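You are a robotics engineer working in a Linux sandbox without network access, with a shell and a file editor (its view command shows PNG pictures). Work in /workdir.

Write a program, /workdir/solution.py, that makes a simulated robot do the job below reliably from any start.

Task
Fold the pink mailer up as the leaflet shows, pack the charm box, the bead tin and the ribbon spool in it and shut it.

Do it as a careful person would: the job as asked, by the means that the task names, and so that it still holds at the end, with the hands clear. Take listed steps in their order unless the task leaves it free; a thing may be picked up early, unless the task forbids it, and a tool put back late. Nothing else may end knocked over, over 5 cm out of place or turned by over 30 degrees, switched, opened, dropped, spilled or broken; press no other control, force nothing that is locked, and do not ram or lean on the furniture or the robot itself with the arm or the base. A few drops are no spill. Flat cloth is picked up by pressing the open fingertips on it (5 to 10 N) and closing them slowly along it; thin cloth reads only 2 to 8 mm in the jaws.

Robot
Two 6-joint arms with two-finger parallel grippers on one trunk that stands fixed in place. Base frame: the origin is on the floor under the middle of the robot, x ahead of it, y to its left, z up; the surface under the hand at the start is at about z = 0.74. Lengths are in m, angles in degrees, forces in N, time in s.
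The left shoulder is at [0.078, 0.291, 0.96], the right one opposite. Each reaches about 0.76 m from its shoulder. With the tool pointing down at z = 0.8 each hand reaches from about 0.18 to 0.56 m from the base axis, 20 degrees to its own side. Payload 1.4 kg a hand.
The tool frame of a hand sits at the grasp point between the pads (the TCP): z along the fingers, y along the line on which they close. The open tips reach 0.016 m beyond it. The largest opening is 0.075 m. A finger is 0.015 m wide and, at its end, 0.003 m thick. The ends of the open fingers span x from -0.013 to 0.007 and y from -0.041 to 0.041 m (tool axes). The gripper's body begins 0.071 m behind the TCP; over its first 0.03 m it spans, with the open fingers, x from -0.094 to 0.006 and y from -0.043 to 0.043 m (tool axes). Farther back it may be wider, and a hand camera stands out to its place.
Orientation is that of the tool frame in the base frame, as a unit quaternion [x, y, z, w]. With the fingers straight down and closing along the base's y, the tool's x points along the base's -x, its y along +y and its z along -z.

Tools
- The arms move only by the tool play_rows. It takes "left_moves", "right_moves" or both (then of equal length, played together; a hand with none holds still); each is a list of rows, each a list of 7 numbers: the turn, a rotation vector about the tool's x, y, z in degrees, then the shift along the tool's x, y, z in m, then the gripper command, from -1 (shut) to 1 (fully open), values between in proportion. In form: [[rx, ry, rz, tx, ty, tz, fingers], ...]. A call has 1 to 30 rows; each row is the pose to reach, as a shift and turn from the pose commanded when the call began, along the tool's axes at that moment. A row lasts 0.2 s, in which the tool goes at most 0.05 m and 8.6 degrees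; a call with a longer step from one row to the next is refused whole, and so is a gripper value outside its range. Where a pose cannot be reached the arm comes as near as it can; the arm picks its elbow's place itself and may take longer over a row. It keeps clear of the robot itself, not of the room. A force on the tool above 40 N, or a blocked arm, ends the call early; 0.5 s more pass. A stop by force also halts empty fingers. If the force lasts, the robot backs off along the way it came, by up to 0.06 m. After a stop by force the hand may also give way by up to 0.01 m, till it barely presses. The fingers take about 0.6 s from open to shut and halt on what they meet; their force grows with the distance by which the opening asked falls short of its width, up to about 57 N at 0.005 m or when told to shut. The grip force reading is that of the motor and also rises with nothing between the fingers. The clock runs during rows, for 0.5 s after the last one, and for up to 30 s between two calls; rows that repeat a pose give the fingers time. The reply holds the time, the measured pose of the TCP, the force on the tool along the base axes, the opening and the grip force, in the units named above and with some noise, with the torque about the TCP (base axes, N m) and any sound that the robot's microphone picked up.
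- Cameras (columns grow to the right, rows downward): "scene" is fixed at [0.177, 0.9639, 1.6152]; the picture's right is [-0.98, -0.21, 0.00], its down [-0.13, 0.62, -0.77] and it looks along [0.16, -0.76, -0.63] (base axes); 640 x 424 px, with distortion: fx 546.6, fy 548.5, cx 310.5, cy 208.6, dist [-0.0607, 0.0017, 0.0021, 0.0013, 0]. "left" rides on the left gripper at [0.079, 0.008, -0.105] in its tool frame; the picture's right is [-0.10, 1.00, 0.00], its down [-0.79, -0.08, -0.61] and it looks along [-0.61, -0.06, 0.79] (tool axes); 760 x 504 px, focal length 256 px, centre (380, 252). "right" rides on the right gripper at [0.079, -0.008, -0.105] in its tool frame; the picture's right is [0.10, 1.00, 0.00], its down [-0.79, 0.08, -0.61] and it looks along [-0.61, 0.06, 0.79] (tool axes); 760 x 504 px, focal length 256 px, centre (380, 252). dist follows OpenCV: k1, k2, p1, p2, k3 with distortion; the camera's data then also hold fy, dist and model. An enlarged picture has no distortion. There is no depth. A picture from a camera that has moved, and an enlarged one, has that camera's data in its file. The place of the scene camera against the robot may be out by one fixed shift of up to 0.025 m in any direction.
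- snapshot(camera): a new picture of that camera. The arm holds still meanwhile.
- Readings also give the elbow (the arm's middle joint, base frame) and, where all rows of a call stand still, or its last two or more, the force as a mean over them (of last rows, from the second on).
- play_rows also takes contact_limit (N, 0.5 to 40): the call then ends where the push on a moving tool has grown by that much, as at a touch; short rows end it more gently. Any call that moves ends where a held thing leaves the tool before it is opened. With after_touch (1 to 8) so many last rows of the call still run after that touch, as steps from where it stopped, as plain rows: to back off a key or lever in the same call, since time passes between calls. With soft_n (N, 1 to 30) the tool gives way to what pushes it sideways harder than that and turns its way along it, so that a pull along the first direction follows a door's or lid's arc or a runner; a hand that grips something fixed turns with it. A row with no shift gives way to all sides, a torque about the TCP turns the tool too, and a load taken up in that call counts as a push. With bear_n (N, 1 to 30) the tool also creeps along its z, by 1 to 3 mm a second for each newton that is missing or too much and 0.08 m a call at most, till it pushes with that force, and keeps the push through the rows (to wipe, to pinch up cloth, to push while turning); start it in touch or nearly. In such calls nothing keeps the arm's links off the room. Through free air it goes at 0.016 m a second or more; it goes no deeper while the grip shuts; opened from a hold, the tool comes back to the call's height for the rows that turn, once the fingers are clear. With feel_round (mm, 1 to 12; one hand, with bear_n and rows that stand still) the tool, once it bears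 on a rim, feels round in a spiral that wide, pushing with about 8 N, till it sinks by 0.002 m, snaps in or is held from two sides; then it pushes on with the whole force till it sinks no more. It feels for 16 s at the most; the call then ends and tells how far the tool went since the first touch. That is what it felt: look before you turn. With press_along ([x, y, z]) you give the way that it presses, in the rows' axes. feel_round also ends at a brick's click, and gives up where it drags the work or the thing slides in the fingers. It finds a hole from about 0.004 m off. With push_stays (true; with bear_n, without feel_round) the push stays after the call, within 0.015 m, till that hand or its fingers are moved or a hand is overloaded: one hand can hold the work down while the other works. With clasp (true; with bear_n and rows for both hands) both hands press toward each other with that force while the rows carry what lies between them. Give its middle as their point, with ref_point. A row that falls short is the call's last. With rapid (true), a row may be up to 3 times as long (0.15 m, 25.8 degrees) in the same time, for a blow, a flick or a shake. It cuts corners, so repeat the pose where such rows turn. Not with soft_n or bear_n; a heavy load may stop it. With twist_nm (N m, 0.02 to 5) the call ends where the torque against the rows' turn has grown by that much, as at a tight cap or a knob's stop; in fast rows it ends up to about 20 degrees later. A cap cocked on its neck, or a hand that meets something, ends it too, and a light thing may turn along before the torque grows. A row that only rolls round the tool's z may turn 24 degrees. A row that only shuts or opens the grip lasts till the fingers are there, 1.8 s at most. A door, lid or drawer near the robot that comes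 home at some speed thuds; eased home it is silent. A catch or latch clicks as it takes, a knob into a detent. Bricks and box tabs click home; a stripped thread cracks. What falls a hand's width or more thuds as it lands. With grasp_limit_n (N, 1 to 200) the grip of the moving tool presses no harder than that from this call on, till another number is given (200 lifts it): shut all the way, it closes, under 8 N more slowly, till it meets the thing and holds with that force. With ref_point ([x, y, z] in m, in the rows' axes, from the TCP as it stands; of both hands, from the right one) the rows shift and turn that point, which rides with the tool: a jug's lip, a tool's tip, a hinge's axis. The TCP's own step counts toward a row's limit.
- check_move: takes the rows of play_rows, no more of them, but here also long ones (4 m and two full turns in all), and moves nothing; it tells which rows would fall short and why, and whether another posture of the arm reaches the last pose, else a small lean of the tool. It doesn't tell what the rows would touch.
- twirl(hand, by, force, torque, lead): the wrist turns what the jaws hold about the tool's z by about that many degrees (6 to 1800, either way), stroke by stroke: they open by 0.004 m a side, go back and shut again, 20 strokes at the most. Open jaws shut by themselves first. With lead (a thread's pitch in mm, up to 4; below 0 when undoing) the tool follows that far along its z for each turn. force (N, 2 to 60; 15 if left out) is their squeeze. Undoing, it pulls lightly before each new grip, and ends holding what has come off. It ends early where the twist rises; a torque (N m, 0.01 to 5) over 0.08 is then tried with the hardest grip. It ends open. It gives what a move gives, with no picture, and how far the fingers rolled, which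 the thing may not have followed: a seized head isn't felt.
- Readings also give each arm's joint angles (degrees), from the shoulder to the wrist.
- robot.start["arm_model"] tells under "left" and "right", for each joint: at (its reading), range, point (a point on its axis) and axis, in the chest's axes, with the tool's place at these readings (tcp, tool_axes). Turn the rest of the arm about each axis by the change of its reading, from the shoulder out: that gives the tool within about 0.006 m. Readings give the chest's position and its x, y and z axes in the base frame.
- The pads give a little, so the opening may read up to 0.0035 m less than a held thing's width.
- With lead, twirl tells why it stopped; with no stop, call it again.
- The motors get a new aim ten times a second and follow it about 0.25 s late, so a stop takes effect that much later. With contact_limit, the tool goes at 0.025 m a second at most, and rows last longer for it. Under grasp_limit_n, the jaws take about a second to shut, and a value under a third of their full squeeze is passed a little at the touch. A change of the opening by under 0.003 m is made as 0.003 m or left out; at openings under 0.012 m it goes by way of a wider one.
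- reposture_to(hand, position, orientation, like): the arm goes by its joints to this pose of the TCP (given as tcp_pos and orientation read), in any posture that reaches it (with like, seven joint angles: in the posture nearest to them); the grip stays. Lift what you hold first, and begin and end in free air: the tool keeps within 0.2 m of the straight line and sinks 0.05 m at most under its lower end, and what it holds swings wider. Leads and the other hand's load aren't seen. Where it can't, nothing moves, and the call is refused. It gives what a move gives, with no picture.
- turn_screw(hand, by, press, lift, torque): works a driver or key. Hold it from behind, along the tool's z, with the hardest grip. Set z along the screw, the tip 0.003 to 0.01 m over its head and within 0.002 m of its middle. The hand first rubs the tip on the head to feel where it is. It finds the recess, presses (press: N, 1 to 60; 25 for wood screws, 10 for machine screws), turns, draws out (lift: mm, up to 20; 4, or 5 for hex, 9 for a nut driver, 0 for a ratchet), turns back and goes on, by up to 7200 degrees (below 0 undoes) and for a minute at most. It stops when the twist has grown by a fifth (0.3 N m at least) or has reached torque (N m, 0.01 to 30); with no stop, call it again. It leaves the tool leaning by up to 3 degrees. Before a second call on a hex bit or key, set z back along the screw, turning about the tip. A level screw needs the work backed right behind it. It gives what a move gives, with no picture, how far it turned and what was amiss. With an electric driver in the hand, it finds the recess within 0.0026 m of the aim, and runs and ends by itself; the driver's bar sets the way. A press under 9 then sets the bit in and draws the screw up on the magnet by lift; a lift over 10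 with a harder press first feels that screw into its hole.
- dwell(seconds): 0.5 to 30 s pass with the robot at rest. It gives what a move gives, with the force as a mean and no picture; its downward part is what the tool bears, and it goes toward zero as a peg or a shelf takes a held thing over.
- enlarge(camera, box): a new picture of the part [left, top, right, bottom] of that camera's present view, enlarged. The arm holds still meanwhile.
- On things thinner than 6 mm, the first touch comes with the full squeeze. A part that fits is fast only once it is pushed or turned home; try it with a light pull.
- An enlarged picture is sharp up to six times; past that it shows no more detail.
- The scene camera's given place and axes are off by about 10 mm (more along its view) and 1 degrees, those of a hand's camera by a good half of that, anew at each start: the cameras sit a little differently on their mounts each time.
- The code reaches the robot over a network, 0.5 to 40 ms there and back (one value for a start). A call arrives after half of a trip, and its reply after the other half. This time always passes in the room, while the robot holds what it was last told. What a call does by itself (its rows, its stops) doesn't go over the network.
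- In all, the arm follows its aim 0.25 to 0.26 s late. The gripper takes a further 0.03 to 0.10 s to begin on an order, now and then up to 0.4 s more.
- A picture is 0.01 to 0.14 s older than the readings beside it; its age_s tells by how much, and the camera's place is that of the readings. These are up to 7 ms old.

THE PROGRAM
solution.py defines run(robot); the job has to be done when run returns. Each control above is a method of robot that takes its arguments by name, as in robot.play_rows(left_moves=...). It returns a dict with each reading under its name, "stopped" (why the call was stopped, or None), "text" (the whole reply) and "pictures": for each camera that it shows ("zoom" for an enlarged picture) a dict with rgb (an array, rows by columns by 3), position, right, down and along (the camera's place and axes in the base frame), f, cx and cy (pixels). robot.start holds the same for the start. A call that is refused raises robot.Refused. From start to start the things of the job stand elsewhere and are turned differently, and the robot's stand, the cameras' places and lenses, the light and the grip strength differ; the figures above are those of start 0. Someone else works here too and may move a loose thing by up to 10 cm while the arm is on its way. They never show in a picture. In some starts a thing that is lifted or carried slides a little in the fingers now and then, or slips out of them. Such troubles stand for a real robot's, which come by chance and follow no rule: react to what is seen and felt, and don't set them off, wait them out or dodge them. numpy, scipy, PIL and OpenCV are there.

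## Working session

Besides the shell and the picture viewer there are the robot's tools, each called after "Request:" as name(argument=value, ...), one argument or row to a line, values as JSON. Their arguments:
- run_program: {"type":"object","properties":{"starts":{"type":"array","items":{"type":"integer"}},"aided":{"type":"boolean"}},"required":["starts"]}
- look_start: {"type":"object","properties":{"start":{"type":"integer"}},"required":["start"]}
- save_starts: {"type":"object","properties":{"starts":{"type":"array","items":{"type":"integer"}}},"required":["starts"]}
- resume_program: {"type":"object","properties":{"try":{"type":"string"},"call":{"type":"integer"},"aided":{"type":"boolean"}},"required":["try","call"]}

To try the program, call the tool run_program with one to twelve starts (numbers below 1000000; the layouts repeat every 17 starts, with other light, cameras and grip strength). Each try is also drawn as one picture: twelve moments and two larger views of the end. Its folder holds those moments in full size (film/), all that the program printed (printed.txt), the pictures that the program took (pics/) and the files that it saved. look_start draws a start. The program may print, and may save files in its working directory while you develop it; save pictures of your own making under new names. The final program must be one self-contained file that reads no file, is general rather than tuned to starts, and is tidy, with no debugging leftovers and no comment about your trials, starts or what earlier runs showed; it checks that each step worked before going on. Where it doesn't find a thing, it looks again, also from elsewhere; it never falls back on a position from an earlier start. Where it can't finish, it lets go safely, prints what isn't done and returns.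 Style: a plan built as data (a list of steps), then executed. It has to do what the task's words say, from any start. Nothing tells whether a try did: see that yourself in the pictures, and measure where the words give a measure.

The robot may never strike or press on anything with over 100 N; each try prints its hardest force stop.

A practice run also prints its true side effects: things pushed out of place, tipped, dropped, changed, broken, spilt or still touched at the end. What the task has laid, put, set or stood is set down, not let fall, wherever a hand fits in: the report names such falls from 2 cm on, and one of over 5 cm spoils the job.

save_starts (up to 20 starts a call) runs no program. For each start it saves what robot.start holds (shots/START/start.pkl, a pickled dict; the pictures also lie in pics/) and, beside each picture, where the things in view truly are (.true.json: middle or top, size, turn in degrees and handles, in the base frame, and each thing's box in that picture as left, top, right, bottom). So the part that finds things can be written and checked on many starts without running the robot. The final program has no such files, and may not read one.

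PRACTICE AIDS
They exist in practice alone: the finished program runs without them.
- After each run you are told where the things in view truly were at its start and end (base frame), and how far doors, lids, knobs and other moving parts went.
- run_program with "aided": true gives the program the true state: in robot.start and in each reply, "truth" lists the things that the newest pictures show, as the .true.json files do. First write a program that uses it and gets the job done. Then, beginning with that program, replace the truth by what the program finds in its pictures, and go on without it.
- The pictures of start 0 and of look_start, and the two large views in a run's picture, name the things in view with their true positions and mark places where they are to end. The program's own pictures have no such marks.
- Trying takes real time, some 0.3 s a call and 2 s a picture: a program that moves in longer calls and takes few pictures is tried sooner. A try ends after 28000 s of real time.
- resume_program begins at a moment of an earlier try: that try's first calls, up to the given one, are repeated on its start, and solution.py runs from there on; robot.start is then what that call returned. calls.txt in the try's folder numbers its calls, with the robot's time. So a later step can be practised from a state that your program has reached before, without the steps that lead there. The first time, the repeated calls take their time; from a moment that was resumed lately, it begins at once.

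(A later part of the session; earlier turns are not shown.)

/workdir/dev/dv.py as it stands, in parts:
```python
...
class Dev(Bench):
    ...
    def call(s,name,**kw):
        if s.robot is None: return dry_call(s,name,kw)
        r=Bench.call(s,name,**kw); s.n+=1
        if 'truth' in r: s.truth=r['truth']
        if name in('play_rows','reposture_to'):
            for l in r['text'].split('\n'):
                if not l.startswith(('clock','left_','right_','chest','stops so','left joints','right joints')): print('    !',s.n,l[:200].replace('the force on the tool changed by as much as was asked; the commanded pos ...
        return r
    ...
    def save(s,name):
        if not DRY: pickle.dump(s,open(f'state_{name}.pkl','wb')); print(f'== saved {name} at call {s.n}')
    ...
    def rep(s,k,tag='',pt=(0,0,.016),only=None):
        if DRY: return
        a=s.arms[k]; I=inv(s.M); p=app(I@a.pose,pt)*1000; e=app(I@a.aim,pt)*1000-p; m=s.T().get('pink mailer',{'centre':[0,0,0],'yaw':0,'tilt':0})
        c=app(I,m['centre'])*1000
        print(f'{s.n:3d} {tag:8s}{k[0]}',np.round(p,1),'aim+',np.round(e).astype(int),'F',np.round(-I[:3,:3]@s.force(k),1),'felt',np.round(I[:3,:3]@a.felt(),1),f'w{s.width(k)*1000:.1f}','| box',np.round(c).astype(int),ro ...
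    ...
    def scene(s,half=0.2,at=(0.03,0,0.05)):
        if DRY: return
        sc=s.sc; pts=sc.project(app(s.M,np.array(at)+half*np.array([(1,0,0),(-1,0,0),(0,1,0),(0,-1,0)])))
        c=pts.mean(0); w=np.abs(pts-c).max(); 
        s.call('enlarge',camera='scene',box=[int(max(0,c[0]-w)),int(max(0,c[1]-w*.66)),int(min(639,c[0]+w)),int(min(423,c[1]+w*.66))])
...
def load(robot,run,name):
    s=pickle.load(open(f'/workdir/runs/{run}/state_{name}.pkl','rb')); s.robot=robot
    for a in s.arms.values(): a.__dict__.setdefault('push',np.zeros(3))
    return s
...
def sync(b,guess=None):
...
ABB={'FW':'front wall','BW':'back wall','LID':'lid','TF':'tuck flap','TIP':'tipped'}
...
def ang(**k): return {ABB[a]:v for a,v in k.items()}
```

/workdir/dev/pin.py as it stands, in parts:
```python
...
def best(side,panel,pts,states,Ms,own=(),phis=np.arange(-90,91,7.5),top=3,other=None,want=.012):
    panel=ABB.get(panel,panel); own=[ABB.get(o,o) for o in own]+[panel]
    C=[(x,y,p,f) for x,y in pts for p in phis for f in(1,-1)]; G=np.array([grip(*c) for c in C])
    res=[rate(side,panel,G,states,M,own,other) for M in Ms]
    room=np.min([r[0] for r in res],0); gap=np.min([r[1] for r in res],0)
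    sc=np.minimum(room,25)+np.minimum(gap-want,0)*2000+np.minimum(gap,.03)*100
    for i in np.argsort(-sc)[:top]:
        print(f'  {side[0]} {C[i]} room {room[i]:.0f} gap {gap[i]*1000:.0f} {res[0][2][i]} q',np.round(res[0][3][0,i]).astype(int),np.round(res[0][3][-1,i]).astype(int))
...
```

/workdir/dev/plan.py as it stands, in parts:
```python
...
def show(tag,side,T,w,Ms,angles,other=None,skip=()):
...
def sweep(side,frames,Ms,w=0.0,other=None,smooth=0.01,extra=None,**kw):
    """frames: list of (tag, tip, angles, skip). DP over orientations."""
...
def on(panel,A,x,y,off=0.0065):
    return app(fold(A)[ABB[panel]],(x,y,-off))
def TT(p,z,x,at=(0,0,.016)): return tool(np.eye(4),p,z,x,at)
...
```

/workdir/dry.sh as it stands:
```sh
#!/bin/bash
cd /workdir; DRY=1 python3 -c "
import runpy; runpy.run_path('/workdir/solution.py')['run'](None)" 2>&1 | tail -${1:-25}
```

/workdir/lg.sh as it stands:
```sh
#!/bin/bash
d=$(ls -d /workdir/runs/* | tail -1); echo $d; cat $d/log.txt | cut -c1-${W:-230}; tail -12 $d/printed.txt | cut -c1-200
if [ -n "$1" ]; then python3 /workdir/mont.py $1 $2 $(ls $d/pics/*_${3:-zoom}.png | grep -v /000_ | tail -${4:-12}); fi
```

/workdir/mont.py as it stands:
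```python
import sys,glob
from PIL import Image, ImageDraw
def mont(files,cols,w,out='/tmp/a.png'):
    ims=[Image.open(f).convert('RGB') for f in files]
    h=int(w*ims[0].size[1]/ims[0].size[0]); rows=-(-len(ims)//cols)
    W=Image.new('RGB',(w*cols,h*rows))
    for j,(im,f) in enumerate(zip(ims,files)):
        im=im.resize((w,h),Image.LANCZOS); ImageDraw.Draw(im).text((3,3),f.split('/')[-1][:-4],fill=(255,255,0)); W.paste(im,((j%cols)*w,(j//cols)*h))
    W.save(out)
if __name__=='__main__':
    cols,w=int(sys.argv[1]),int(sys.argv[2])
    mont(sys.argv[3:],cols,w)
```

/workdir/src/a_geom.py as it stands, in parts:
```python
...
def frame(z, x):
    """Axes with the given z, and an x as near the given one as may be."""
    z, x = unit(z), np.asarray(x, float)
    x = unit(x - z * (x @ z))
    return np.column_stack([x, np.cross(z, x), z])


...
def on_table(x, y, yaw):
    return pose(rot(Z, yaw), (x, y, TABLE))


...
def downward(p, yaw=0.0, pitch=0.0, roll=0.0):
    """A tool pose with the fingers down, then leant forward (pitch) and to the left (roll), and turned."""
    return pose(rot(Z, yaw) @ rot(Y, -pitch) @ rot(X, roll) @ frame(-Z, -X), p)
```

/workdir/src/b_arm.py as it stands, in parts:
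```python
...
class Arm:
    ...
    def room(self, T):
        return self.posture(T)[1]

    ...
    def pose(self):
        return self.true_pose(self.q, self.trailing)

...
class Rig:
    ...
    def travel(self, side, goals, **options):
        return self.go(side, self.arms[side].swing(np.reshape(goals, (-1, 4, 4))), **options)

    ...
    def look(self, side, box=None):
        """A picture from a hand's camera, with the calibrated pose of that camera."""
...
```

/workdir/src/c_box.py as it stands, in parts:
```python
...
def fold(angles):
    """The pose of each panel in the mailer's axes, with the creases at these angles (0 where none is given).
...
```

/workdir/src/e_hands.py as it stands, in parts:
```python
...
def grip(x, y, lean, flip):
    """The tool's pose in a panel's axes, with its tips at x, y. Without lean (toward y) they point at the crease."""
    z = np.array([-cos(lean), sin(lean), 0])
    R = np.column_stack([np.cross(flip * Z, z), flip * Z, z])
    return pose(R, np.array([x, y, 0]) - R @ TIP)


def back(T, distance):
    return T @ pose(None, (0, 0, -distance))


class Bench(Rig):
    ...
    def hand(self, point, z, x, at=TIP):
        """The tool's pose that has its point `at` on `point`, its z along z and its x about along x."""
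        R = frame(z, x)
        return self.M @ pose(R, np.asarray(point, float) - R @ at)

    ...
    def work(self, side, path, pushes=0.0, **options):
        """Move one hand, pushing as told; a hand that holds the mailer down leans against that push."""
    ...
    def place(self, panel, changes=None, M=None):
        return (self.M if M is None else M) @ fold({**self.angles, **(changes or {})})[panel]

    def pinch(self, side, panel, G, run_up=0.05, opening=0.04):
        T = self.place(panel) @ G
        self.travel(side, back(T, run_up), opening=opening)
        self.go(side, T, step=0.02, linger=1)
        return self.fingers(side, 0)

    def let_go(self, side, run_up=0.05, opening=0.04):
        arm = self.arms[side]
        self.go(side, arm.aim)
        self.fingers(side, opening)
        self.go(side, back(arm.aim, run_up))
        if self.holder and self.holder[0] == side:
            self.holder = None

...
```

```bash
cd /workdir; cat > /tmp/p1.py <<'EOF'
import sys; sys.path.insert(0,'/workdir/dev')
from pin import *
base=ang(FW=86,BW=83,LID=-21,LFE=-10,RFE=-10,LBE=-10,RBE=-10)
for h in(-20,0):
  Ms=[on_table(.38,-.21,h),on_table(.41,-.23,h)]; print('h',h)
  for s in SIDES:
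    for p in(15,25,35): best(s,'FW',[(.032,-SIGN[s]*.06)],[base],Ms,own=('LFE','RFE'),top=1,phis=[SIGN[s]*p])
def ear_tip(e,A,r=.04,z=.034):
    P=fold(A)[ABB[e]]; p=app(P,(r,0,-.008)); p[2]=z; return p
for h in(-20,0):
  Ms=[on_table(.38,-.21,h),on_table(.41,-.23,h)]; print('h',h)
  for s,o in(('right','left'),('left','right')):
    H=fold(base)['front wall']@grip(.032,-SIGN[o]*.06,SIGN[o]*25,-1 if o=='right' else 1)
    for e in('FE','BE'):
      e=s[0].upper()+e; fr=[]
      for a in(-20,45,100,165):
        A={**base,**ang(**{e:a})}; fr.append((f'{e}{a}',ear_tip(e,A),A,()))
      sweep(s,fr,Ms,other=(o,H,.003),smooth=.03)
EOF
python3 /tmp/p1.py | sed 's/np.float64//;s/np.int64//'
```

```text
h -20
  l (0.032, -0.06, 15, 1) room 1 gap 29 floor q [ 58  61  49 -10  52] [ 58  61  49 -10  52]
  l (0.032, -0.06, 25, 1) room 21 gap 28 floor q [ 52  74  37 -18  54] [ 52  74  37 -18  54]
  l (0.032, -0.06, 35, 1) room 33 gap 27 floor q [ 48  83  25 -28  55] [ 48  83  25 -28  55]
  r (0.032, 0.06, -15, -1) room 30 gap 29 floor q [  7 145  16  10 -56] [  7 145  16  10 -56]
  r (0.032, 0.06, -25, -1) room 25 gap 28 floor q [  4 150  11  21 -62] [  4 150  11  21 -62]
  r (0.032, 0.06, -35, 1) room 21 gap 27 floor q [ 20 154   4  35  88] [ 20 154   4  35  88]
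h 0
  l (0.032, -0.06, 15, 1) room 1 gap 29 floor q [59 60 46 -4 29] [59 60 46 -4 29]
  l (0.032, -0.06, 25, 1) room 28 gap 28 floor q [50 79 28 -9 30] [50 79 28 -9 30]
  l (0.032, -0.06, 35, 1) room 45 gap 27 floor q [ 44  93  11 -15  30] [ 44  93  11 -15  30]
  r (0.032, 0.06, -15, 1) room 37 gap 29 floor q [ 18 138  24  16  76] [ 18 138  24  16  76]
  r (0.032, 0.06, -25, 1) room 40 gap 28 floor q [ 24 135  26  25  69] [ 24 135  26  25  69]
  r (0.032, 0.06, -35, 1) room 42 gap 27 floor q [ 32 131  30  33  61] [ 32 131  30  33  61]
h -20
RFE-20   z[-0.1   0.58 -0.81] x[-0.23  0.78  0.59] room [35 44] q [ 32 131  35  31  52] RFE:2@22
RFE45    z[-0.1   0.58 -0.81] x[-0.23  0.78  0.59] room [43 43] q [ 37 121  39  32  55] RFE:5@22
RFE100   z[-0.29  0.51 -0.81] x[-0.17  0.81  0.57] room [42 36] q [ 44 107  52  29  63] RFE:11@22
RFE165   z[-0.29  0.51 -0.81] x[-0.17  0.81  0.57] room [44 43] q [ 40 115  45  31  70] RFE:8@22
RBE-20   z[ 0.1   0.58 -0.81] x[-0.03  0.81  0.58] room [39 39] q [ 44 104  33  36  77] RBE:4@21
RBE45    z[ 0.1   0.58 -0.81] x[-0.03  0.81  0.58] room [39 39] q [ 38 117  28  36  75] RBE:4@22
RBE100   z[ 0.29  0.51 -0.81] x[-0.08  0.86  0.51] room [28 31] q [ 28 138  -2  33  87] RBE:12@22
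RBE165   z[ 0.29  0.51 -0.81] x[-0.08  0.86  0.51] room [20 22] q [ 30 135  -5  31  96] RBE:10@24 BW:14@24
LFE-20   z[ 0.25 -0.92 -0.31] x[-0.96 -0.26 -0.01] room [16 16] q [ 59 105 -37 -59 -56] LFE:3@21
LFE45    z[ 0.25 -0.92 -0.31] x[-0.96 -0.26 -0.01] room [15 15] q [ 65  91 -27 -60 -56] LFE:11@24
LFE100   z[ 0.25 -0.92 -0.31] x[-0.96 -0.26 -0.01] room [18 18] q [ 68  83 -26 -57 -59] 
LFE165   z[ 0.05 -0.95 -0.31] x[-1.   -0.04 -0.05] room [12 11] q [ 72  69  -8 -64 -46] LFE:4@22 FW:8@37
LBE-20   z[ 0.49 -0.71 -0.5 ] x[-0.87 -0.4  -0.29] room [38 24] q [ 72  59  -2 -37 -44] LBE:4@21
LBE45    z[ 0.65 -0.57 -0.5 ] x[-0.76 -0.44 -0.48] room [53 53] q [ 57  91 -26 -22 -43] LBE:3@22
LBE100   z[ 0.65 -0.57 -0.5 ] x[-0.76 -0.44 -0.48] room [53 56] q [ 56  94 -28 -19 -45] LBE:15@22
LBE165   z[ 0.65 -0.57 -0.5 ] x[-0.76 -0.44 -0.48] room [59 46] q [ 62  81 -22 -16 -47] LBE:7@24 BW:13@24 LLW:15@39 LID:15@39
h 0
RFE-20   z[-0.29  0.51 -0.81] x[-0.4   0.7   0.59] room [27 20] q [52 91 68 18 27] RFE:1@22
RFE45    z[-0.29  0.51 -0.81] x[-0.4   0.7   0.59] room [21 13] q [59 77 75 20 30] RFE:3@22
RFE100   z[-0.29  0.51 -0.81] x[-0.4   0.7   0.59] room [22 14] q [60 76 74 22 34] RFE:11@22
RFE165   z[-0.29  0.51 -0.81] x[-0.4   0.7   0.59] room [30 23] q [53 89 65 24 38] RFE:8@22 FW:16@22
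RBE-20   z[ 0.1   0.58 -0.81] x[-0.03  0.81  0.58] room [37 29] q [61 70 59 35 61] RBE:4@21
RBE45    z[ 0.1   0.58 -0.81] x[-0.03  0.81  0.58] room [41 35] q [54 86 53 34 58] RBE:4@22
RBE100   z[ 0.1   0.58 -0.81] x[-0.03  0.81  0.58] room [40 40] q [48 98 45 35 62] RBE:12@22
RBE165   z[ 0.29  0.51 -0.81] x[-0.08  0.86  0.51] room [40 40] q [ 39 113  19  35  74] RBE:10@24 BW:14@24
LFE-20   z[ 0.11 -0.74 -0.67] x[ 0.3   0.66 -0.68] room [46 53] q [ 35 120 -19 -22  44] LFE:3@21
LFE45    z[ 0.11 -0.74 -0.67] x[ 0.3   0.66 -0.68] room [51 50] q [ 39 111 -13 -25  48] LFE:5@24
LFE100   z[-0.11 -0.74 -0.67] x[ 0.21  0.64 -0.74] room [39 38] q [ 50  86  10 -37  49] LFE:5@23
LFE165   z[-0.31 -0.68 -0.67] x[ 0.12  0.67 -0.73] room [32 24] q [ 64  59  35 -43  49] LFE:6@24 FW:15@24
LBE-20   z[ 0.05 -0.95 -0.31] x[ 0.88  0.19 -0.43] room [24 24] q [ 59 100 -40 -51  87] LBE:3@21
LBE45    z[ 0.05 -0.95 -0.31] x[ 0.88  0.19 -0.43] room [27 27] q [ 56 111 -49 -48  85] LBE:3@24
LBE100   z[ 0.1  -0.86 -0.5 ] x[ 0.89  0.31 -0.34] room [29 28] q [ 50 107 -31 -34  90] LBE:14@24
LBE165   z[ 0.1  -0.86 -0.5 ] x[ 0.89  0.31 -0.34] room [30 29] q [ 56  94 -24 -33  89] LBE:6@22 BW:11@22 LID:11@45 LLW:12@45 FW:15@121
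```

```bash
cd /workdir; cat > /tmp/p1.py <<'EOF'
import sys; sys.path.insert(0,'/workdir/dev')
from pin import *
base=ang(FW=86,BW=83,LID=-21,LFE=-10,RFE=-10,LBE=-10,RBE=-10)
def ear_tip(e,A,r=.04,z=.034):
    P=fold(A)[ABB[e]]; p=app(P,(r,0,-.008)); p[2]=z; return p
Ms=[on_table(.38,-.21,0),on_table(.41,-.23,0)]
O={'RFE':((-.08,.58,-.81),(-.2,.8,.58)),'RBE':((.2,.58,-.79),(0,.8,.58)),'LFE':((-.03,-.72,-.69),(.25,.66,-.7)),'LBE':((.3,-.74,-.6),(.5,.66,-.6))}
for e,(z,x) in O.items():
    s,o=SIDES if e[0]=='L' else SIDES[::-1]
    H=fold(base)['front wall']@grip(.032,-SIGN[o]*.06,SIGN[o]*27,SIGN[o])
    for a in(-30,30,100,140,170):
        A={**base,**ang(**{e:a})}; show(f'{e}{a}',s,TT(ear_tip(e,A),z,x),0,Ms,A,other=(o,H,.003))
base.update(ang(LFE=95,RFE=95,LBE=95,RBE=95))
for s,o in(SIDES,SIDES[::-1]):
    H=fold(base)['front wall']@grip(.032,-SIGN[o]*.06,SIGN[o]*27,SIGN[o]); S=s[0].upper(); fr=[]
    for a,off in((16,.02),(35,.012),(60,.006),(92,.006)):
        A={**base,**ang(**{S+'OW':a})}; fr.append((f'{S}OW{a}',on(S+'IW',A,.045,0,off),A,()))
    sweep(s,fr,Ms,other=(o,H,.003),smooth=.03)
    n=SIGN[s]*Y
    for fl in(1,-1):
      for a,b_,t,L in((45,0,45,None),(90,0,35,(.005,.11)),(90,60,30,(-.03,.087)),(90,90,25,(-.038,.07)),(90,135,0,(-.038,.032)),(90,180,0,(-.008,.028))):
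        A={**base,**ang(**{S+'OW':a,S+'WT':b_/2,S+'IW':b_/2})}
        p=on(S+'IW',A,.045,0,.012) if L is None else n*(.0933+L[0])+Z*L[1]; w=.045 if b_<180 else .01
        z=(-Z*cos(t)-n*sin(t))*cos(22)+X*sin(22); R=frame(z,fl*X); at=(0,-np.sign(R[:,1]@n)*(w/2+.003),.016)
        show(f'{S}{fl} {a} {b_}',s,TT(p,z,fl*X,at),w,Ms,A,other=(o,H,.003),skip=(s+' inner wall',s+' wall top'))
EOF
python3 /tmp/p1.py | sed 's/np.float64//;s/np.int64//' | cut -c1-9,50-
```

```text
RFE-30   ] room [39 33] q [ 44 107  55  26  37] RFE:2@22
RFE30    ] room [34 28] q [50 95 60 27 40] RFE:4@22
RFE100   ] room [37 31] q [50 94 57 30 47] RFE:13@22
RFE140   ] room [42 36] q [ 47 101  52  31  50] RFE:8@22
RFE170   ] room [44 40] q [ 44 107  48  31  51] RFE:3@28 FW:4@45
RBE-30   ] room [37 37] q [57 80 48 38 67] RBE:3@21
RBE30    ] room [38 38] q [52 91 45 37 62] RBE:1@22
RBE100   ] room [37 37] q [ 45 105  35  38  66] RBE:13@22
RBE140   ] room [37 37] q [ 44 107  31  38  72] RBE:11@22
RBE170   ] room [37 37] q [ 45 105  30  38  75] RBE:8@22 BW:9@55 RLW:9@65 LID:10@47
LFE-30   ] room [47 46] q [ 37 113  -7 -29  45] LFE:3@21
LFE30    ] room [44 43] q [ 40 105  -1 -32  50] LFE:3@24
LFE100   ] room [44 44] q [ 48  90   6 -31  49] LFE:4@23
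LFE140   ] room [46 45] q [ 51  86   6 -30  46] LFE:-0@24 FW:16@55
LFE170   ] room [48 47] q [ 50  87   4 -28  44] FW:0@45 LFE:0@25
LBE-30   ] room [53 53] q [ 52  93 -15 -22  62] LBE:-0@24 LLW:6@52
LBE30    ] room [55 55] q [ 46 105 -21 -20  60] LBE:2@24
LBE100   ] room [60 59] q [ 47 103 -22 -16  56] LBE:6@24
LBE140   ] room [62 59] q [ 51  94 -18 -15  55] LBE:14@24
LBE170   ] room [61 52] q [ 55  87 -14 -15  56] LBE:9@22 BW:12@22 LID:13@45 LLW:14@45
LOW16    ] room [38 39] q [ 48 122 -42 -36 -44] LIW:5@24
LOW35    ] room [40 40] q [ 40 122 -35 -35 -46] LIW:5@24
LOW60    ] room [44 44] q [ 35 117 -27 -31 -49] LIW:8@24
LOW92    ] room [50 50] q [ 38 106 -21 -25 -53] 
L1 45 0  oom [-4 -4] q [ 33 135 -36 -13 122] 
L1 90 0  oom [ 0 -1] q [ 33 111  -5  -1 119] 
L1 90 60 oom [1 0] q [ 41  99   3   3 118] LOW:14@23
L1 90 90 oom [ 1 -1] q [ 46  93   9   6 119] LOW:7@23 LFE:13@23
L1 90 135oom [ 0 -2] q [ 64  59  47  19 120] FW:3@69 other:4@200 LOW:8@23 LFE:12@66
L1 90 180oom [-1 -3] q [ 61  65  43  19 121] LFE:-1@50 FW:2@69 LOW:4@23 LBE:11@21 other:15@200
L-1 45 0 ] room [44 54] q [ 34 121 -21 -21 -50] 
L-1 90 0 ] room [64 62] q [ 37  97   6  -7 -53] 
L-1 90 60] room [62 50] q [ 45  85  13  -2 -54] 
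L-1 90 90] room [56 42] q [ 50  77  20   2 -54] LOW:11@21
L-1 90 137] room [ 17 -30] q [ 82  14  71  18 -52] LOW:8@23 LFE:16@27
L-1 90 187] room [24 -3] q [ 74  32  61  18 -51] LFE:1@27 LBE:1@24 LOW:4@23
ROW16    ] room [17 16] q [ 61  85  51  59 -24] RIW:3@28
ROW35    ] room [16 16] q [ 52  90  52  59 -21] RIW:3@22
ROW60    ] room [15 15] q [ 41 101  46  60 -13] RIW:4@22
ROW92    ] room [15 15] q [ 29 116  29  60   2] RIW:13@22
R1 45 0  ] room [-17 -19] q [ 40 111  45  47 137] 
R1 90 0  ] room [-42 -41] q [ 16 133  26  40 159] 
R1 90 60 ] room [-53 -51] q [ 14 141  12  35 169] ROW:14@23
R1 90 90 ] room [-57 -54] q [ 15 144   5  29 172] ROW:7@23 RFE:13@23
R1 90 135oom [-60 -60] q [ 16 149  -7   1 178] FW:3@69 ROW:8@23 RFE:12@66
R1 90 180oom [-61 -57] q [ 17 149  -8   2 175] RFE:-1@50 FW:2@69 ROW:4@23 RBE:11@21
R-1 45 0 ] room [27 27] q [ 48  88  54  48 -35] 
R-1 90 0 ] room [35 35] q [ 26 110  36  40 -16] 
R-1 90 60] room [41 41] q [ 23 119  24  34  -8] 
R-1 90 90] room [44 47] q [ 23 122  18  28  -6] ROW:11@21
R-1 90 137] room [40 48] q [ 22 127   9   1  -2] ROW:8@23 RFE:16@27
R-1 90 187] room [40 48] q [ 22 127   8   2  -4] RFE:1@27 RBE:1@24 ROW:4@23
```

```bash
cd /workdir; grep -l "\.222\|\.224" runs/*/solution.py; for d in $(grep -l "\.222\|\.224" runs/*/solution.py | tail -1); do cat $d | cut -c1-220; cat $(dirname $d)/log.txt 2>/dev/null | cut -c1-200 | head -30; done
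```

```text
runs/012_start3/solution.py
runs/025_start3/solution.py
import sys; sys.path.insert(0,'/workdir/dev')
from dv import *
def run(robot):
    quiet(); b=load(robot,'024_start3','held'); b.call('dwell',seconds=0.5); M=sync(b)
    w=0.07; at=(0,-w/2,0.016); E=np.array([0.03,-0.2223,0]); n=-Y
    b.go('right',b.hand(E+.02*n+.1*Z,-Z,-X,at),opening=w)
    def trial(t,press,N=2.2):
        H=lambda p,t=t:b.hand(p,-Z*cos(t)-n*sin(t),-X,at)
        b.go('right',[H(E+.01*n+.03*Z),H(E+.007*n+.006*Z)],linger=1)
        b.go('right',[H(E+.006*n)]*2,[0*Z,-2*Z],step=.01); z0=b.tip('right',at)
        b.go('right',H(E),b.vec(-3.5*n-2*Z),step=.01); z1=b.tip('right',at)
        b.go('right',H(E),b.vec(-N*n-press*Z),linger=1); z2=b.tip('right',at)
        b.go('right',H(E),b.vec(-N*n-1*Z),linger=1)
        s=f't{t} press{press} N{N} tip {np.round(z0[1:]*1000,1)} {np.round(z1[1:]*1000,1)} {np.round(z2[1:]*1000,1)}: '
        for a in (3,6,9,12,15,18):
            A=about(np.array([0,-.0933,.0015]),-X,a); P=0.7*min(a/16,1)
            b.go('right',H(app(A,E)),b.vec(-N*n+P*Z),step=.01); g=b.angs()
            o,wt,i=g['ROW'],g['RWT'],g['RIW']; h=63*sin(o)+7*sin(o+wt)+59*sin(o+wt+i); p=b.tip('right',at)[2]*1000
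            s+=f' {p:.0f}({p-h:+.1f})'
            if p-h>8: break
        print(s,'felt',np.round(b.arms['right'].felt()@b.M[:3,:3],1),round(o),round(wt),round(i))
        b.go('right',H(app(A,E)+.02*n)); print('     rest',{k:v for k,v in b.angs().items() if abs(v)>.7})
        if max(abs(v) for v in b.angs().values())>.7:
            P_=lambda h:b.hand((0.03,-.205,h),-Z,-X,at)
            b.go('right',[H(E+.02*n+.07*Z),P_(.07),P_(.003)]); b.go('right',P_(.003),-5*Z,linger=3); b.go('right',P_(.05))
    for t,press in ((4,2),(4,15),(8,2),(8,15),(14,2),(14,15)): trial(t,press)
t4 press2 N2.2 tip [-230.1    0.6] [-226.2    0.4] [-226.7    0.4]:  5(+1.3) 15(+1.9) 20(+2.1) 26(+2.3) 34(+2.8) 40(+2.9) felt [ 0.3  2.7 -0.2] 10 8 7
     rest {}
t4 press15 N2.2 tip [-230.     0.7] [-226.1    0.6] [-227.3   -0.8]:  5(+0.9) 14(+1.5) 20(+1.6) 27(+2.0) 34(+2.6) 40(+2.6) felt [ 0.2  2.7 -0.7] 10 7 7
     rest {}
t8 press2 N2.2 tip [-228.3    0.5] [-226.2    0.9] [-226.7    0.9]:  6(+1.9) 14(+1.8) 20(+2.1) 27(+2.5) 34(+3.0) 40(+3.1) felt [ 0.2  2.9 -0.8] 10 7 7
     rest {}
t8 press15 N2.2 tip [-230.4    0.7] [-227.7    0.6] [-228.7   -0.6]:  5(+1.4) 13(+1.6) 20(+2.1) 27(+2.1) 34(+2.4) 41(+3.1) felt [ 0.1  2.8 -1. ] 10 8 7
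     rest {}
t14 press2 N2.2 tip [-230.7    1.2] [-228.7    1.2] [-229.3    1.1]:  5(+2.0) 14(+2.4) 21(+2.3) 28(+3.1) 34(+3.1) 43(+42.6) felt [ 0.3  0.7 -0.1] 0 0 0
     rest {}
t14 press15 N2.2 tip [-229.    1.] [-226.9    1.1] [-228.8   -0.3]:  4(+2.1) 13(+2.2) 20(+2.8) 26(+3.1) 33(+3.1) 41(+3.6) felt [ 0.3  3.  -0.8] 9 8 7
     rest {}
```

```bash
cd /workdir; cat > dev/ex.py <<'EOF'
from dv import *
OTHER={'left':'right','right':'left'}
def holder(b,s,force=10):
    G=grip(.032,-SIGN[s]*.06,SIGN[s]*27,SIGN[s]); T=b.place('front wall')@G
    b.travel(s,pose(None,.03*Z)@back(T,.07),opening=.04); b.pinch(s,'front wall',G,.05); b.G=G
    b.go(s,b.place('front wall',ang(FW=90))@G,-force*Z); b.holder=s,force; b.angles['front wall']=90
def carry(b,Ms):
    s,f=b.holder
    b.go(s,b.arms[s].aim,-1*Z); b.go(s,[b.place('front wall',M=M)@b.G for M in Ms],-1*Z,step=.025); b.M=Ms[-1]; b.go(s,b.arms[s].aim,-f*Z)
def park(b,s): b.travel(s,downward((.28,.2 if s=='left' else -.45,.96),0))
EARS={'RFE':((-.08,.58,-.81),(-.2,.8,.58)),'RBE':((.2,.58,-.79),(0,.8,.58)),'LFE':((-.03,-.72,-.69),(.25,.66,-.7)),'LBE':((.3,-.74,-.6),(.5,.66,-.6))}
def ear(b,e,hold=3):
    s='left' if e[0]=='L' else 'right'; z,x=EARS[e]
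    def at(a,r=.04):
        P=fold({**b.angles,**ang(**{e:a})})[ABB[e]]; p=app(P,(r,0,-.008)); p[2]=.034; return b.hand(p,z,x),P[:3,2]
    T=at(-35)[0]; b.travel(s,[pose(None,.06*Z)@back(T,.06),back(T,.06)],opening=0); b.work(s,T); b.rep(s,e)
    for As,f in(((-10,20,50,80),1.3),((110,140),1.3),((160,175),2.5)):
        T,D=zip(*map(at,As)); b.work(s,T,f*np.array(D),step=.015); b.rep(s,f'{e}{As[-1]}',only=('FW','BW',e))
    b.call('dwell',seconds=hold); T=[at(a)[0] for a in(150,120,90)]
    b.work(s,T+[back(T[-1],.06),pose(None,.05*Z)@back(T[-1],.06)]); b.rep(s,'rest'); sync(b,ang(**{e:95}))
def pry(b,s,N=3,A=62):
    n=SIGN[s]*Y; w=.05; E=n*.2223; hinge=n*.0933
    zt=lambda t:(-Z*cos(t)-n*sin(t))*cos(15)+X*sin(15); at=(.0,np.sign(frame(zt(6),-X)[:,1]@n)*w/2,.016)
    H=lambda p,t=6:b.hand(p,zt(t),-X,at); W=lambda *a,**k:b.work(s,*a,**k)
    b.travel(s,H(E+.015*n+.09*Z),opening=w); W(H(E+.008*n+.006*Z),linger=1)
    W([H(E+.007*n)]*2,[0*Z,-2*Z],step=.01); W(H(E),-3*n-2*Z,step=.01); b.rep(s,'edge',at)
    As=np.linspace(0,A,7)[1:]; arc=lambda a,r=.129:hinge+r*(n*cos(a)+Z*sin(a))
    W([H(arc(a,.129-a*.00005),6+.3*a) for a in As],[-N*(n*cos(a)+Z*sin(a))+min(a/16,1)*(Z*cos(a)-n*sin(a)) for a in As],step=.02); b.rep(s,'up',at)
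    W([H(arc(A*.55,.13),12),H(arc(A*.55,.155),12),H(arc(A*.7,.2),12)],step=.015); b.rep(s,'free',at); sync(b,ang(**{s[0].upper()+'OW':20}))
EOF
cat > solution.py <<'EOF'
import sys,time; sys.path.insert(0,'/workdir/dev')
from ex import *
@guarded
def run(robot):
    b=load(robot,'045_start3','bw'); b.call('dwell',seconds=0.5)
    b.let_go('left',.07); park(b,'left'); sync(b); b.rep('left','start')
    b.travel('right',downward((.3,-.25,1.0),-60))
    holder(b,'right'); b.rep('right','hold')
    carry(b,[on_table(.39,-.21,-55),on_table(.39,-.22,-25),on_table(.39,-.22,0)]); b.rep('right','carried'); sync(b)
    ear(b,'LBE'); ear(b,'LFE'); b.scene()
    b.let_go('right',.07); park(b,'right'); sync(b); holder(b,'left'); sync(b); b.rep('left','hold')
    ear(b,'RBE'); ear(b,'RFE',8); b.scene(); b.save('ears')
    pry(b,'right'); b.scene(); b.save('rpried')
EOF
./dry.sh
```

```text
   dry 276 line [8] plateR:-15@159r1
   dry 278 line [8] plateR:-11@158r0
   dry 280 line [8] plateR:-20@158r3
   dry 282 line [9] plateR:-14@158r0
   dry 284 line [9] plateR:-3@158r0
```

```bash
cd /workdir; cat > solution.py <<'EOF'
import sys,time; sys.path.insert(0,'/workdir/dev')
from ex import *
@guarded
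def run(robot):
    b=load(robot,'045_start3','bw'); b.call('dwell',seconds=0.5)
    b.let_go('left',.07); sync(b); b.rep('left','start')
    park(b,'right')
    holder(b,'left'); b.rep('left','hold'); print([round(b.arms['left'].room(b.arms['left'].aim))])
    carry(b,[on_table(.39,-.17,-55),on_table(.39,-.22,-25),on_table(.39,-.22,0)]); b.rep('left','carried'); sync(b)
    ear(b,'RBE'); ear(b,'RFE',8); b.scene(); park(b,'right')
    b.let_go('left',.07); park(b,'left'); sync(b); holder(b,'right'); sync(b); b.rep('right','hold')
    ear(b,'LBE'); ear(b,'LFE'); b.scene(); b.save('ears')
    pry(b,'left'); b.scene(); b.save('lpried')
EOF
./dry.sh
```

```text
CRASH Trouble('the left hand cannot reach [ 0.448 -0.012  0.879]') [('solution.py', 8), ('ex.py', 5), ('b_arm.py', 212), ('b_arm.py', 209), ('b_arm.py', 168), ('b_arm.py', 155)]
```

```bash
cd /workdir; cat >> dev/ex.py <<'EOF'
def reposition(b,Ms):
    G=grip(.032,0,0,-1); T=b.place('front wall')@G
    b.travel('right',back(T,.09),opening=.04); b.pinch('right','front wall',G,.05); b.rep('right','pinch')
    b.go('right',[b.place('front wall',M=M)@G for M in Ms],-1*Z,step=.025); b.M=Ms[-1]; b.let_go('right',.08); b.rep('right','carried'); sync(b)
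EOF
cat > solution.py <<'EOF'
import sys,time; sys.path.insert(0,'/workdir/dev')
from ex import *
@guarded
def run(robot):
    b=load(robot,'045_start3','bw'); b.call('dwell',seconds=0.5)
    b.let_go('left',.05); park(b,'left'); sync(b); b.rep('left','start')
    b.travel('right',downward((.33,-.12,1.0),-60))
    reposition(b,[on_table(.39,-.19,-55),on_table(.39,-.22,-25),on_table(.39,-.22,0)]); 
    holder(b,'right'); sync(b); b.rep('right','hold')
    ear(b,'LBE'); ear(b,'LFE',8); b.scene(); park(b,'left')
    b.let_go('right',.07); park(b,'right'); sync(b); holder(b,'left'); sync(b); b.rep('left','hold')
    ear(b,'RBE'); ear(b,'RFE'); b.scene(); b.save('ears')
    pry(b,'right'); b.scene(); b.save('rpried')
EOF
./dry.sh
```

```text
(no output)
```

Request:
resume_program(
  try="045_start3",
  call=259,
  aided=true,
)

```text
start 3: the program ran to its end; ended at 395 s after 124 calls; force stops 0; side effects: order box front is still touched; picture: runs/046_start3/film.png
truly, at the start (base frame, m): pink mailer middle [0.344, -0.135, 0.741], turned -83.0 degrees; charm box middle [0.335, 0.172, 0.752], turned -99.0 degrees; pink mailer inside top [0.348, -0.134, 0.743], turned -83.0 degrees; bead tin middle [0.422, 0.152, 0.752], turned -113.0 degrees; ribbon spool middle [0.51, 0.132, 0.752], turned -88.0 degrees; pink mailer front wall middle [0.255, -0.146, 0.741], turned to 0.0 degrees (shut 90.0, open 0.0); order tray middle [0.422, 0.152, 0.744], turned -103.0 degrees; pink mailer left outer wall middle [0.329, -0.01, 0.741], turned to -0.0 degrees (shut 90.0, open 0.0); pink mailer left front ear middle [0.242, -0.03, 0.741], turned to -0.0 degrees (shut 90.0, open 0.0); pink mailer back wall middle [0.434, -0.123, 0.741], turned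 to -0.0 degrees (shut 90.0, open 0.0); pink mailer left inner wall middle [0.321, 0.058, 0.741], turned to 0.0 degrees (shut 90.0, open 0.0); pink mailer right outer wall middle [0.36, -0.259, 0.741], turned to -0.0 degrees (shut 90.0, open 0.0); pink mailer right front ear middle [0.27, -0.261, 0.741], turned to -0.0 degrees (shut 90.0, open 0.0); pink mailer left wall top middle [0.325, 0.024, 0.741], turned to 0.0 degrees (shut 90.0, open 0.0); pink mailer left back ear middle [0.419, -0.008, 0.741], turned to 0.0 degrees (shut 90.0, open 0.0); pink mailer right back ear middle [0.447, -0.239, 0.741], turned to 0.0 degrees (shut 90.0, open 0.0)
truly, at the end (base frame, m): pink mailer middle [0.389, -0.213, 0.742], turned -90.0 degrees; pink mailer inside top [0.393, -0.213, 0.743], turned -90.0 degrees; bead tin middle [0.422, 0.152, 0.752], turned -113.0 degrees; ribbon spool middle [0.51, 0.132, 0.752], turned -88.0 degrees; pink mailer left front ear middle [0.352, -0.108, 0.771], turned to 55.6 degrees (shut 90.0, open 0.0); pink mailer front wall middle [0.331, -0.213, 0.773], turned to 91.3 degrees (shut 90.0, open 0.0); pink mailer left outer wall middle [0.389, -0.088, 0.742], turned to 0.5 degrees (shut 90.0, open 0.0); pink mailer left wall top middle [0.389, -0.053, 0.742], turned to 0.2 degrees (shut 90.0, open 0.0); pink mailer left back ear middle [0.453, -0.097, 0.771], turned to 1.0 degrees (shut 90.0, open 0.0); pink mailer back wall middle [0.454, -0.213, 0.773], turned to 79.6 degrees (shut 90.0, open 0.0); pink mailer left inner wall middle [0.389, -0.019, 0.743], turned to 0.1 degrees (shut 90.0, open 0.0); pink mailer right inner wall middle [0.389, -0.406, 0.749], turned to -1.3 degrees (shut 90.0, open 0.0); pink mailer right front ear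 middle [0.357, -0.299, 0.771], turned to 99.0 degrees (shut 90.0, open 0.0); pink mailer right lid wing middle [0.491, -0.319, 0.852], turned to -1.1 degrees (shut 90.0, open 0.0); pink mailer right wall top middle [0.389, -0.373, 0.742], turned to 12.7 degrees (shut 90.0, open 0.0); pink mailer left lid wing middle [0.491, -0.108, 0.853], turned to -0.5 degrees (shut 90.0, open 0.0)
truly, parts that move: pink mailer front wall turns from 90 (shut) to 0 (open) degrees: 0 at the start, 0 to 146.5 on the way, 91.3 at the end; pink mailer left outer wall turns from 90 (shut) to 0 (open) degrees: -0 at the start, -0 to 1.6 on the way, 0.5 at the end; pink mailer left front ear turns from 90 (shut) to 0 (open) degrees: -0 at the start, -23.5 to 96.5 on the way, 55.6 at the end; pink mailer back wall turns from 90 (shut) to 0 (open) degrees: -0 at the start, -0 to 146.2 on the way, 79.6 at the end; pink mailer left inner wall turns from 90 (shut) to 0 (open) degrees: 0 at the start, 0 to 0.1 on the way, 0.1 at the end; pink mailer right outer wall turns from 90 (shut) to 0 (open) degrees: -0 at the start, -2.9 to 1.6 on the way, -0 at the end; pink mailer right front ear turns from 90 (shut) to 0 (open) degrees: -0 at the start, -23.5 to 172 on the way, 99 at the end; pink mailer left wall top turns from 90 (shut) to 0 (open) degrees: 0 at the start, 0 to 0.2 on the way, 0.2 at the end
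```

```bash
cd /workdir; ./lg.sh 3 500
```

```text
/workdir/runs/046_start3
268 start   l [-337.7   32.8  203.3] aim+ [-2  1  1] F [ 0.2  0.  -0.2] felt [-0.2  0.4  1.4] w40.0 | box [-3  7  2] 0 0 BW=81 FW=80 LBE=-9 LFE=-10 LID=-21 RBE=-9 RFE=-10
278 pinch   r [-64.8  -0.8  34.2] aim+ [ 0  0 -1] F [-0.  -0.1 -0.2] felt [-0.1 -0.1  0.4] w2.2 | box [-2  6  2] 0 0 BW=80 FW=80 LBE=-9 LFE=-10 LID=-21 RBE=-9 RFE=-10
286 carried r [-80.6  -1.1 112.3] aim+ [ 1  1 -1] F [-1.  -0.7  0.7] felt [ 0.3 -0.1 -0. ] w40.3 | box [9 6 2] 0 0 BW=69 FW=79 LBE=-9 LFE=-10 LID=-24 RBE=-9 RFE=-10
296 hold    r [-59.2 -61.9  30.8] aim+ [4 2 3] F [ 0.8  0.6 -7.6] felt [-0.2 -0.1 -7.5] w2.2 | box [6 6 1] 1 0 BW=69 FW=90 LBE=-9 LFE=-10 LID=-24 RBE=-9 RFE=-10
300 LBE     l [100.9 120.5  36.4] aim+ [-3 -2 -3] F [ 1.  -2.1  0.1] felt [-0.4 -0.   0.1] w0.0 | box [6 6 1] 1 0 BW=68 FW=90 LBE=-10 LID=-24 RBE=-9 RFE=-10
302 LBE80   l [ 57.8 118.3  43.3] aim+ [-23 -13  -9] F [-0.5 -7.5 -4.2] felt [ 0.3 -6.6 -4.4] w0.0 | box [6 5 1] 1 0 BW=99 FW=91 LBE=14
304 LBE140  l [76.3 86.9 48.9] aim+ [-36 -22 -15] F [ 0.5 -6.3 -3.5] felt [ 0.2 -7.3 -4.4] w0.0 | box [ 5 -2  1] -2 0 BW=87 FW=92 LBE=7
306 LBE175  l [98.9 81.  43.2] aim+ [-40 -30  -9] F [-0.  -5.1 -2.8] felt [-1.4 -5.3 -2.4] w0.0 | box [ 5 -3  1] -3 0 BW=66 FW=92 LBE=3
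309 rest    l [ 14.7 141.  118.7] aim+ [0 2 1] F [-0.4  0.5  0.8] felt [-0.5  0.6  0.7] w0.0 | box [-5  9  2] 3 0 BW=81 FW=93 LFE=-10 RBE=-9 RFE=-10
313 LFE     l [-84.6 120.1  34.8] aim+ [-2 -2 -1] F [ 0.3 -1.1 -0.1] felt [ 0.2 -1.6 -1.4] w0.0 | box [7 4 2] 1 0 BW=81 FW=93 LFE=-10 RBE=-9 RFE=-10
315 LFE80   l [-28.4 108.9  30.2] aim+ [ 9 -4  4] F [ 1.3 -2.3 -0.6] felt [ 1.  -0.6  1.1] w0.0 | box [9 3 2] -1 0 BW=81 FW=93 LFE=56
317 LFE140  l [-35.8  91.   14.7] aim+ [ 10 -26  19] F [ 1.1 -6.7 -1.1] felt [ 0.5 -6.2 -2.5] w0.0 | box [13 -3  1] -2 0 BW=80 FW=92 LFE=78
319 LFE175  l [-41.7  85.1  14.4] aim+ [ -4 -34  19] F [-4.3 -8.3 -4.1] felt [ -1.5 -10.5  -7.9] w0.0 | box [13 -5  2] -2 0 BW=79 FW=92 LFE=96
322 rest    l [-17.  140.4 123.8] aim+ [1 1 2] F [ 0.8 -0.4  0. ] felt [-0.1  0.4  0.6] w0.0 | box [13 -5  1] -1 0 BW=79 FW=92 LFE=56 RBE=-9 RFE=-10
343 hold    l [-62.   61.1  31.3] aim+ [0 0 2] F [ 1.4 -0.2 -9.8] felt [-0.2  0.2 -9.4] w2.5 | box [6 5 1] 1 0 BW=78 FW=89 LFE=56 LID=-23 RBE=-9 RFE=-10
347 RBE     r [  94.  -120.2   34. ] aim+ [0 2 0] F [-1.  -0.  -0.5] felt [0.1 0.2 0. ] w0.0 | box [6 5 2] 1 0 BW=78 FW=90 LFE=56 LID=-23 RBE=-9
349 RBE80   r [  44.9 -122.    37.4] aim+ [-17  17  -3] F [-3.9  5.4  0. ] felt [-1.5  5.5 -2.5] w0.0 | box [5 5 5] 1 2 BW=104 FW=92 RBE=16
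351 RBE140  r [ 56.  -87.2  40.2] aim+ [-22  23  -6] F [-1.8  9.3 -0.6] felt [ 0.3  8.  -5.5] w0.0 | box [7 8 3] 2 1 BW=114 FW=91 RBE=10
353 RBE175  r [ 79.  -75.1  38. ] aim+ [-25  24  -4] F [-0.6  6.3 -0.5] felt [-0.   6.4 -3.9] w0.0 | box [ 8 17  2] 5 0 BW=103 FW=92 RBE=8
356 rest    r [  13.9 -132.6  130.2] aim+ [0 0 1] F [-0.5 -0.  -0.2] felt [ 0.3  0.4 -0.4] w0.0 | box [-1 11  2] 0 0 BW=81 FW=92 LFE=56 RFE=-10
360 RFE     r [ -88.7 -120.    34.2] aim+ [1 2 0] F [ 0.2  0.6 -0.3] felt [ 0.1  1.6 -1.4] w0.0 | box [6 5 2] 1 0 BW=81 FW=92 LFE=56 RFE=-10
362 RFE80   r [ -22.1 -106.4   32.9] aim+ [2 2 1] F [ 0.5  2.  -0.2] felt [ 0.6  1.7 -0.1] w0.0 | box [9 7 2] 3 0 BW=80 FW=91 RFE=71
364 RFE140  r [-29.7 -65.9  33.4] aim+ [3 1 1] F [-2.1  1.  -0.3] felt [-0.5  1.8 -0.9] w0.0 | box [9 7 2] 3 0 BW=80 FW=91 RFE=149
366 RFE175  r [-44.1 -54.7  35.2] aim+ [-3  4 -1] F [-3.2  2.4 -0.6] felt [-2.4  1.9 -1.1] w0.0 | box [7 6 2] 2 0 BW=80 FW=91 RFE=172
369 rest    r [ -15.  -132.9  132.1] aim+ [2 0 1] F [ 0.3 -0.5  1.1] felt [ 0.1  0.9 -0.7] w0.0 | box [7 6 2] 2 0 BW=80 FW=91 LFE=56 RFE=99
== saved ears at call 370
378 edge    r [  -2.2 -228.3    2.5] aim+ [ 2  6 -3] F [ 0.   4.8 -5.2] felt [ 0.5  4.  -3.2] w50.4 | box [6 5 2] 1 0 BW=80 FW=91 LFE=56 RFE=99
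380 up      r [  -7.4 -143.7  108.2] aim+ [ 7 -9  3] F [0.1 0.2 0.4] felt [ 0.1 -0.2  0.1] w50.1 | box [6 5 2] 1 0 BW=80 FW=91 LFE=56 RFE=99 RWT=13
382 free    r [  -0.8 -236.4  137.6] aim+ [ 1 -2  0] F [0.6 0.3 0.7] felt [ 0.2 -0.2 -0.4] w50.1 | box [6 5 2] 1 0 BW=80 FW=91 LFE=56 RFE=99 RWT=13
== saved rpried at call 383
```

View /workdir/runs/046_start3/film.png

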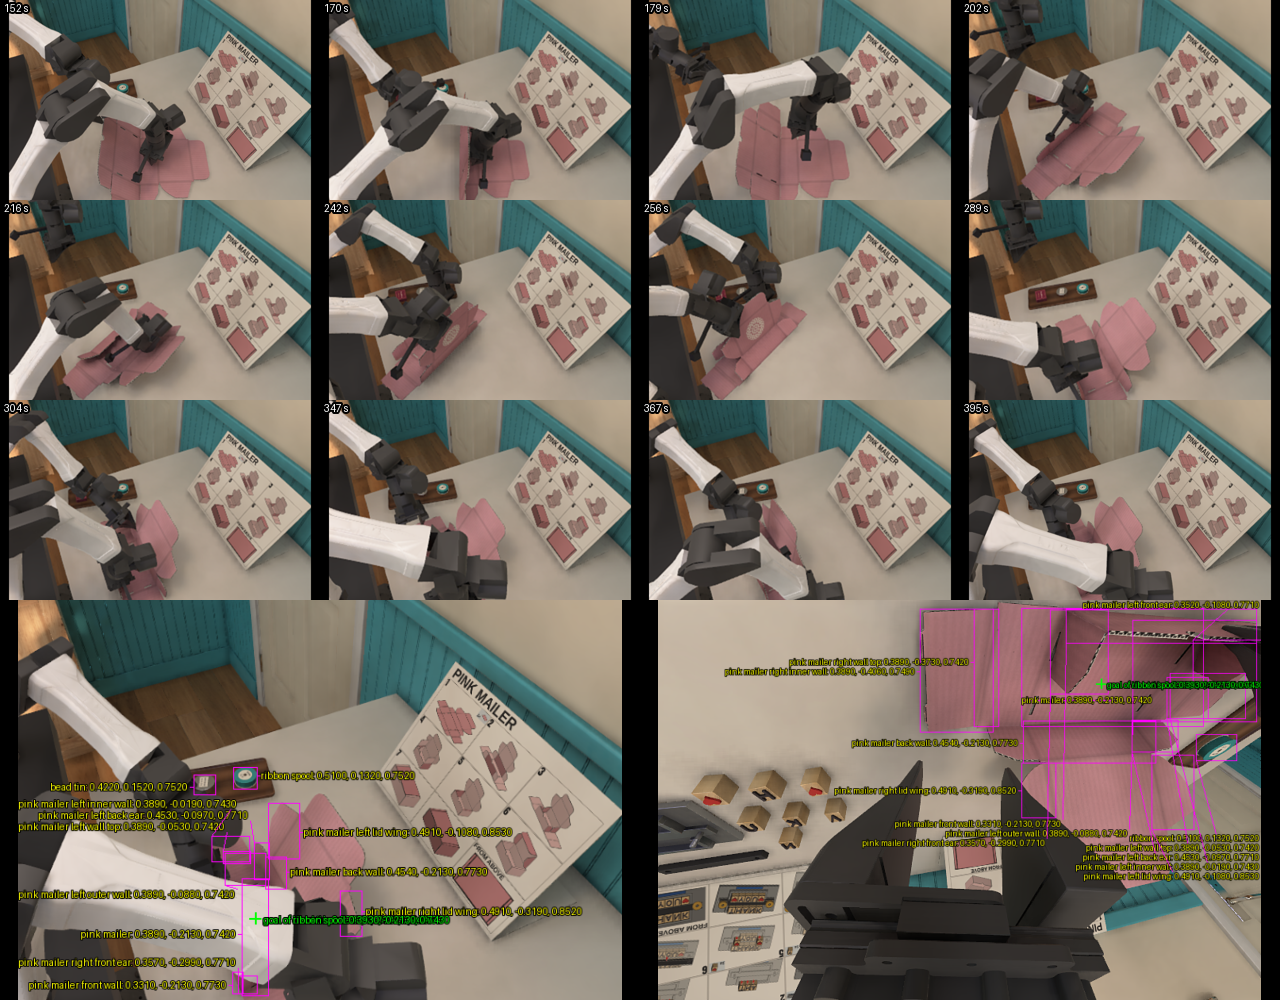

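```bash
cd /workdir; cat > solution.py <<'EOF'
import sys,time; sys.path.insert(0,'/workdir/dev')
from ex import *
@guarded
def run(robot):
    b=load(robot,'046_start3','ears'); b.call('dwell',seconds=0.5); e='RBE'
    s='right'; z,x=EARS[e]
    def at(a,r=.04):
        P=fold({**b.angles,**ang(**{e:a})})[ABB[e]]; p=app(P,(r,0,-.008)); p[2]=.034; return b.hand(p,z,x),P[:3,2]
    T=at(-35)[0]; b.travel(s,[pose(None,.06*Z)@back(T,.06),back(T,.06)],opening=0); b.work(s,T); b.rep(s,e)
    for a in(-10,5,20,35,50,70,90):
        T,D=at(a); b.work(s,T,1.3*D,step=.015); b.rep(s,f'{e}{a}')
        if a in(5,35,70): b.look('left'); b.look('right')
EOF
./dry.sh
```

```text
CRASH KeyError('pictures') [('solution.py', 12), ('b_arm.py', 225)]
```

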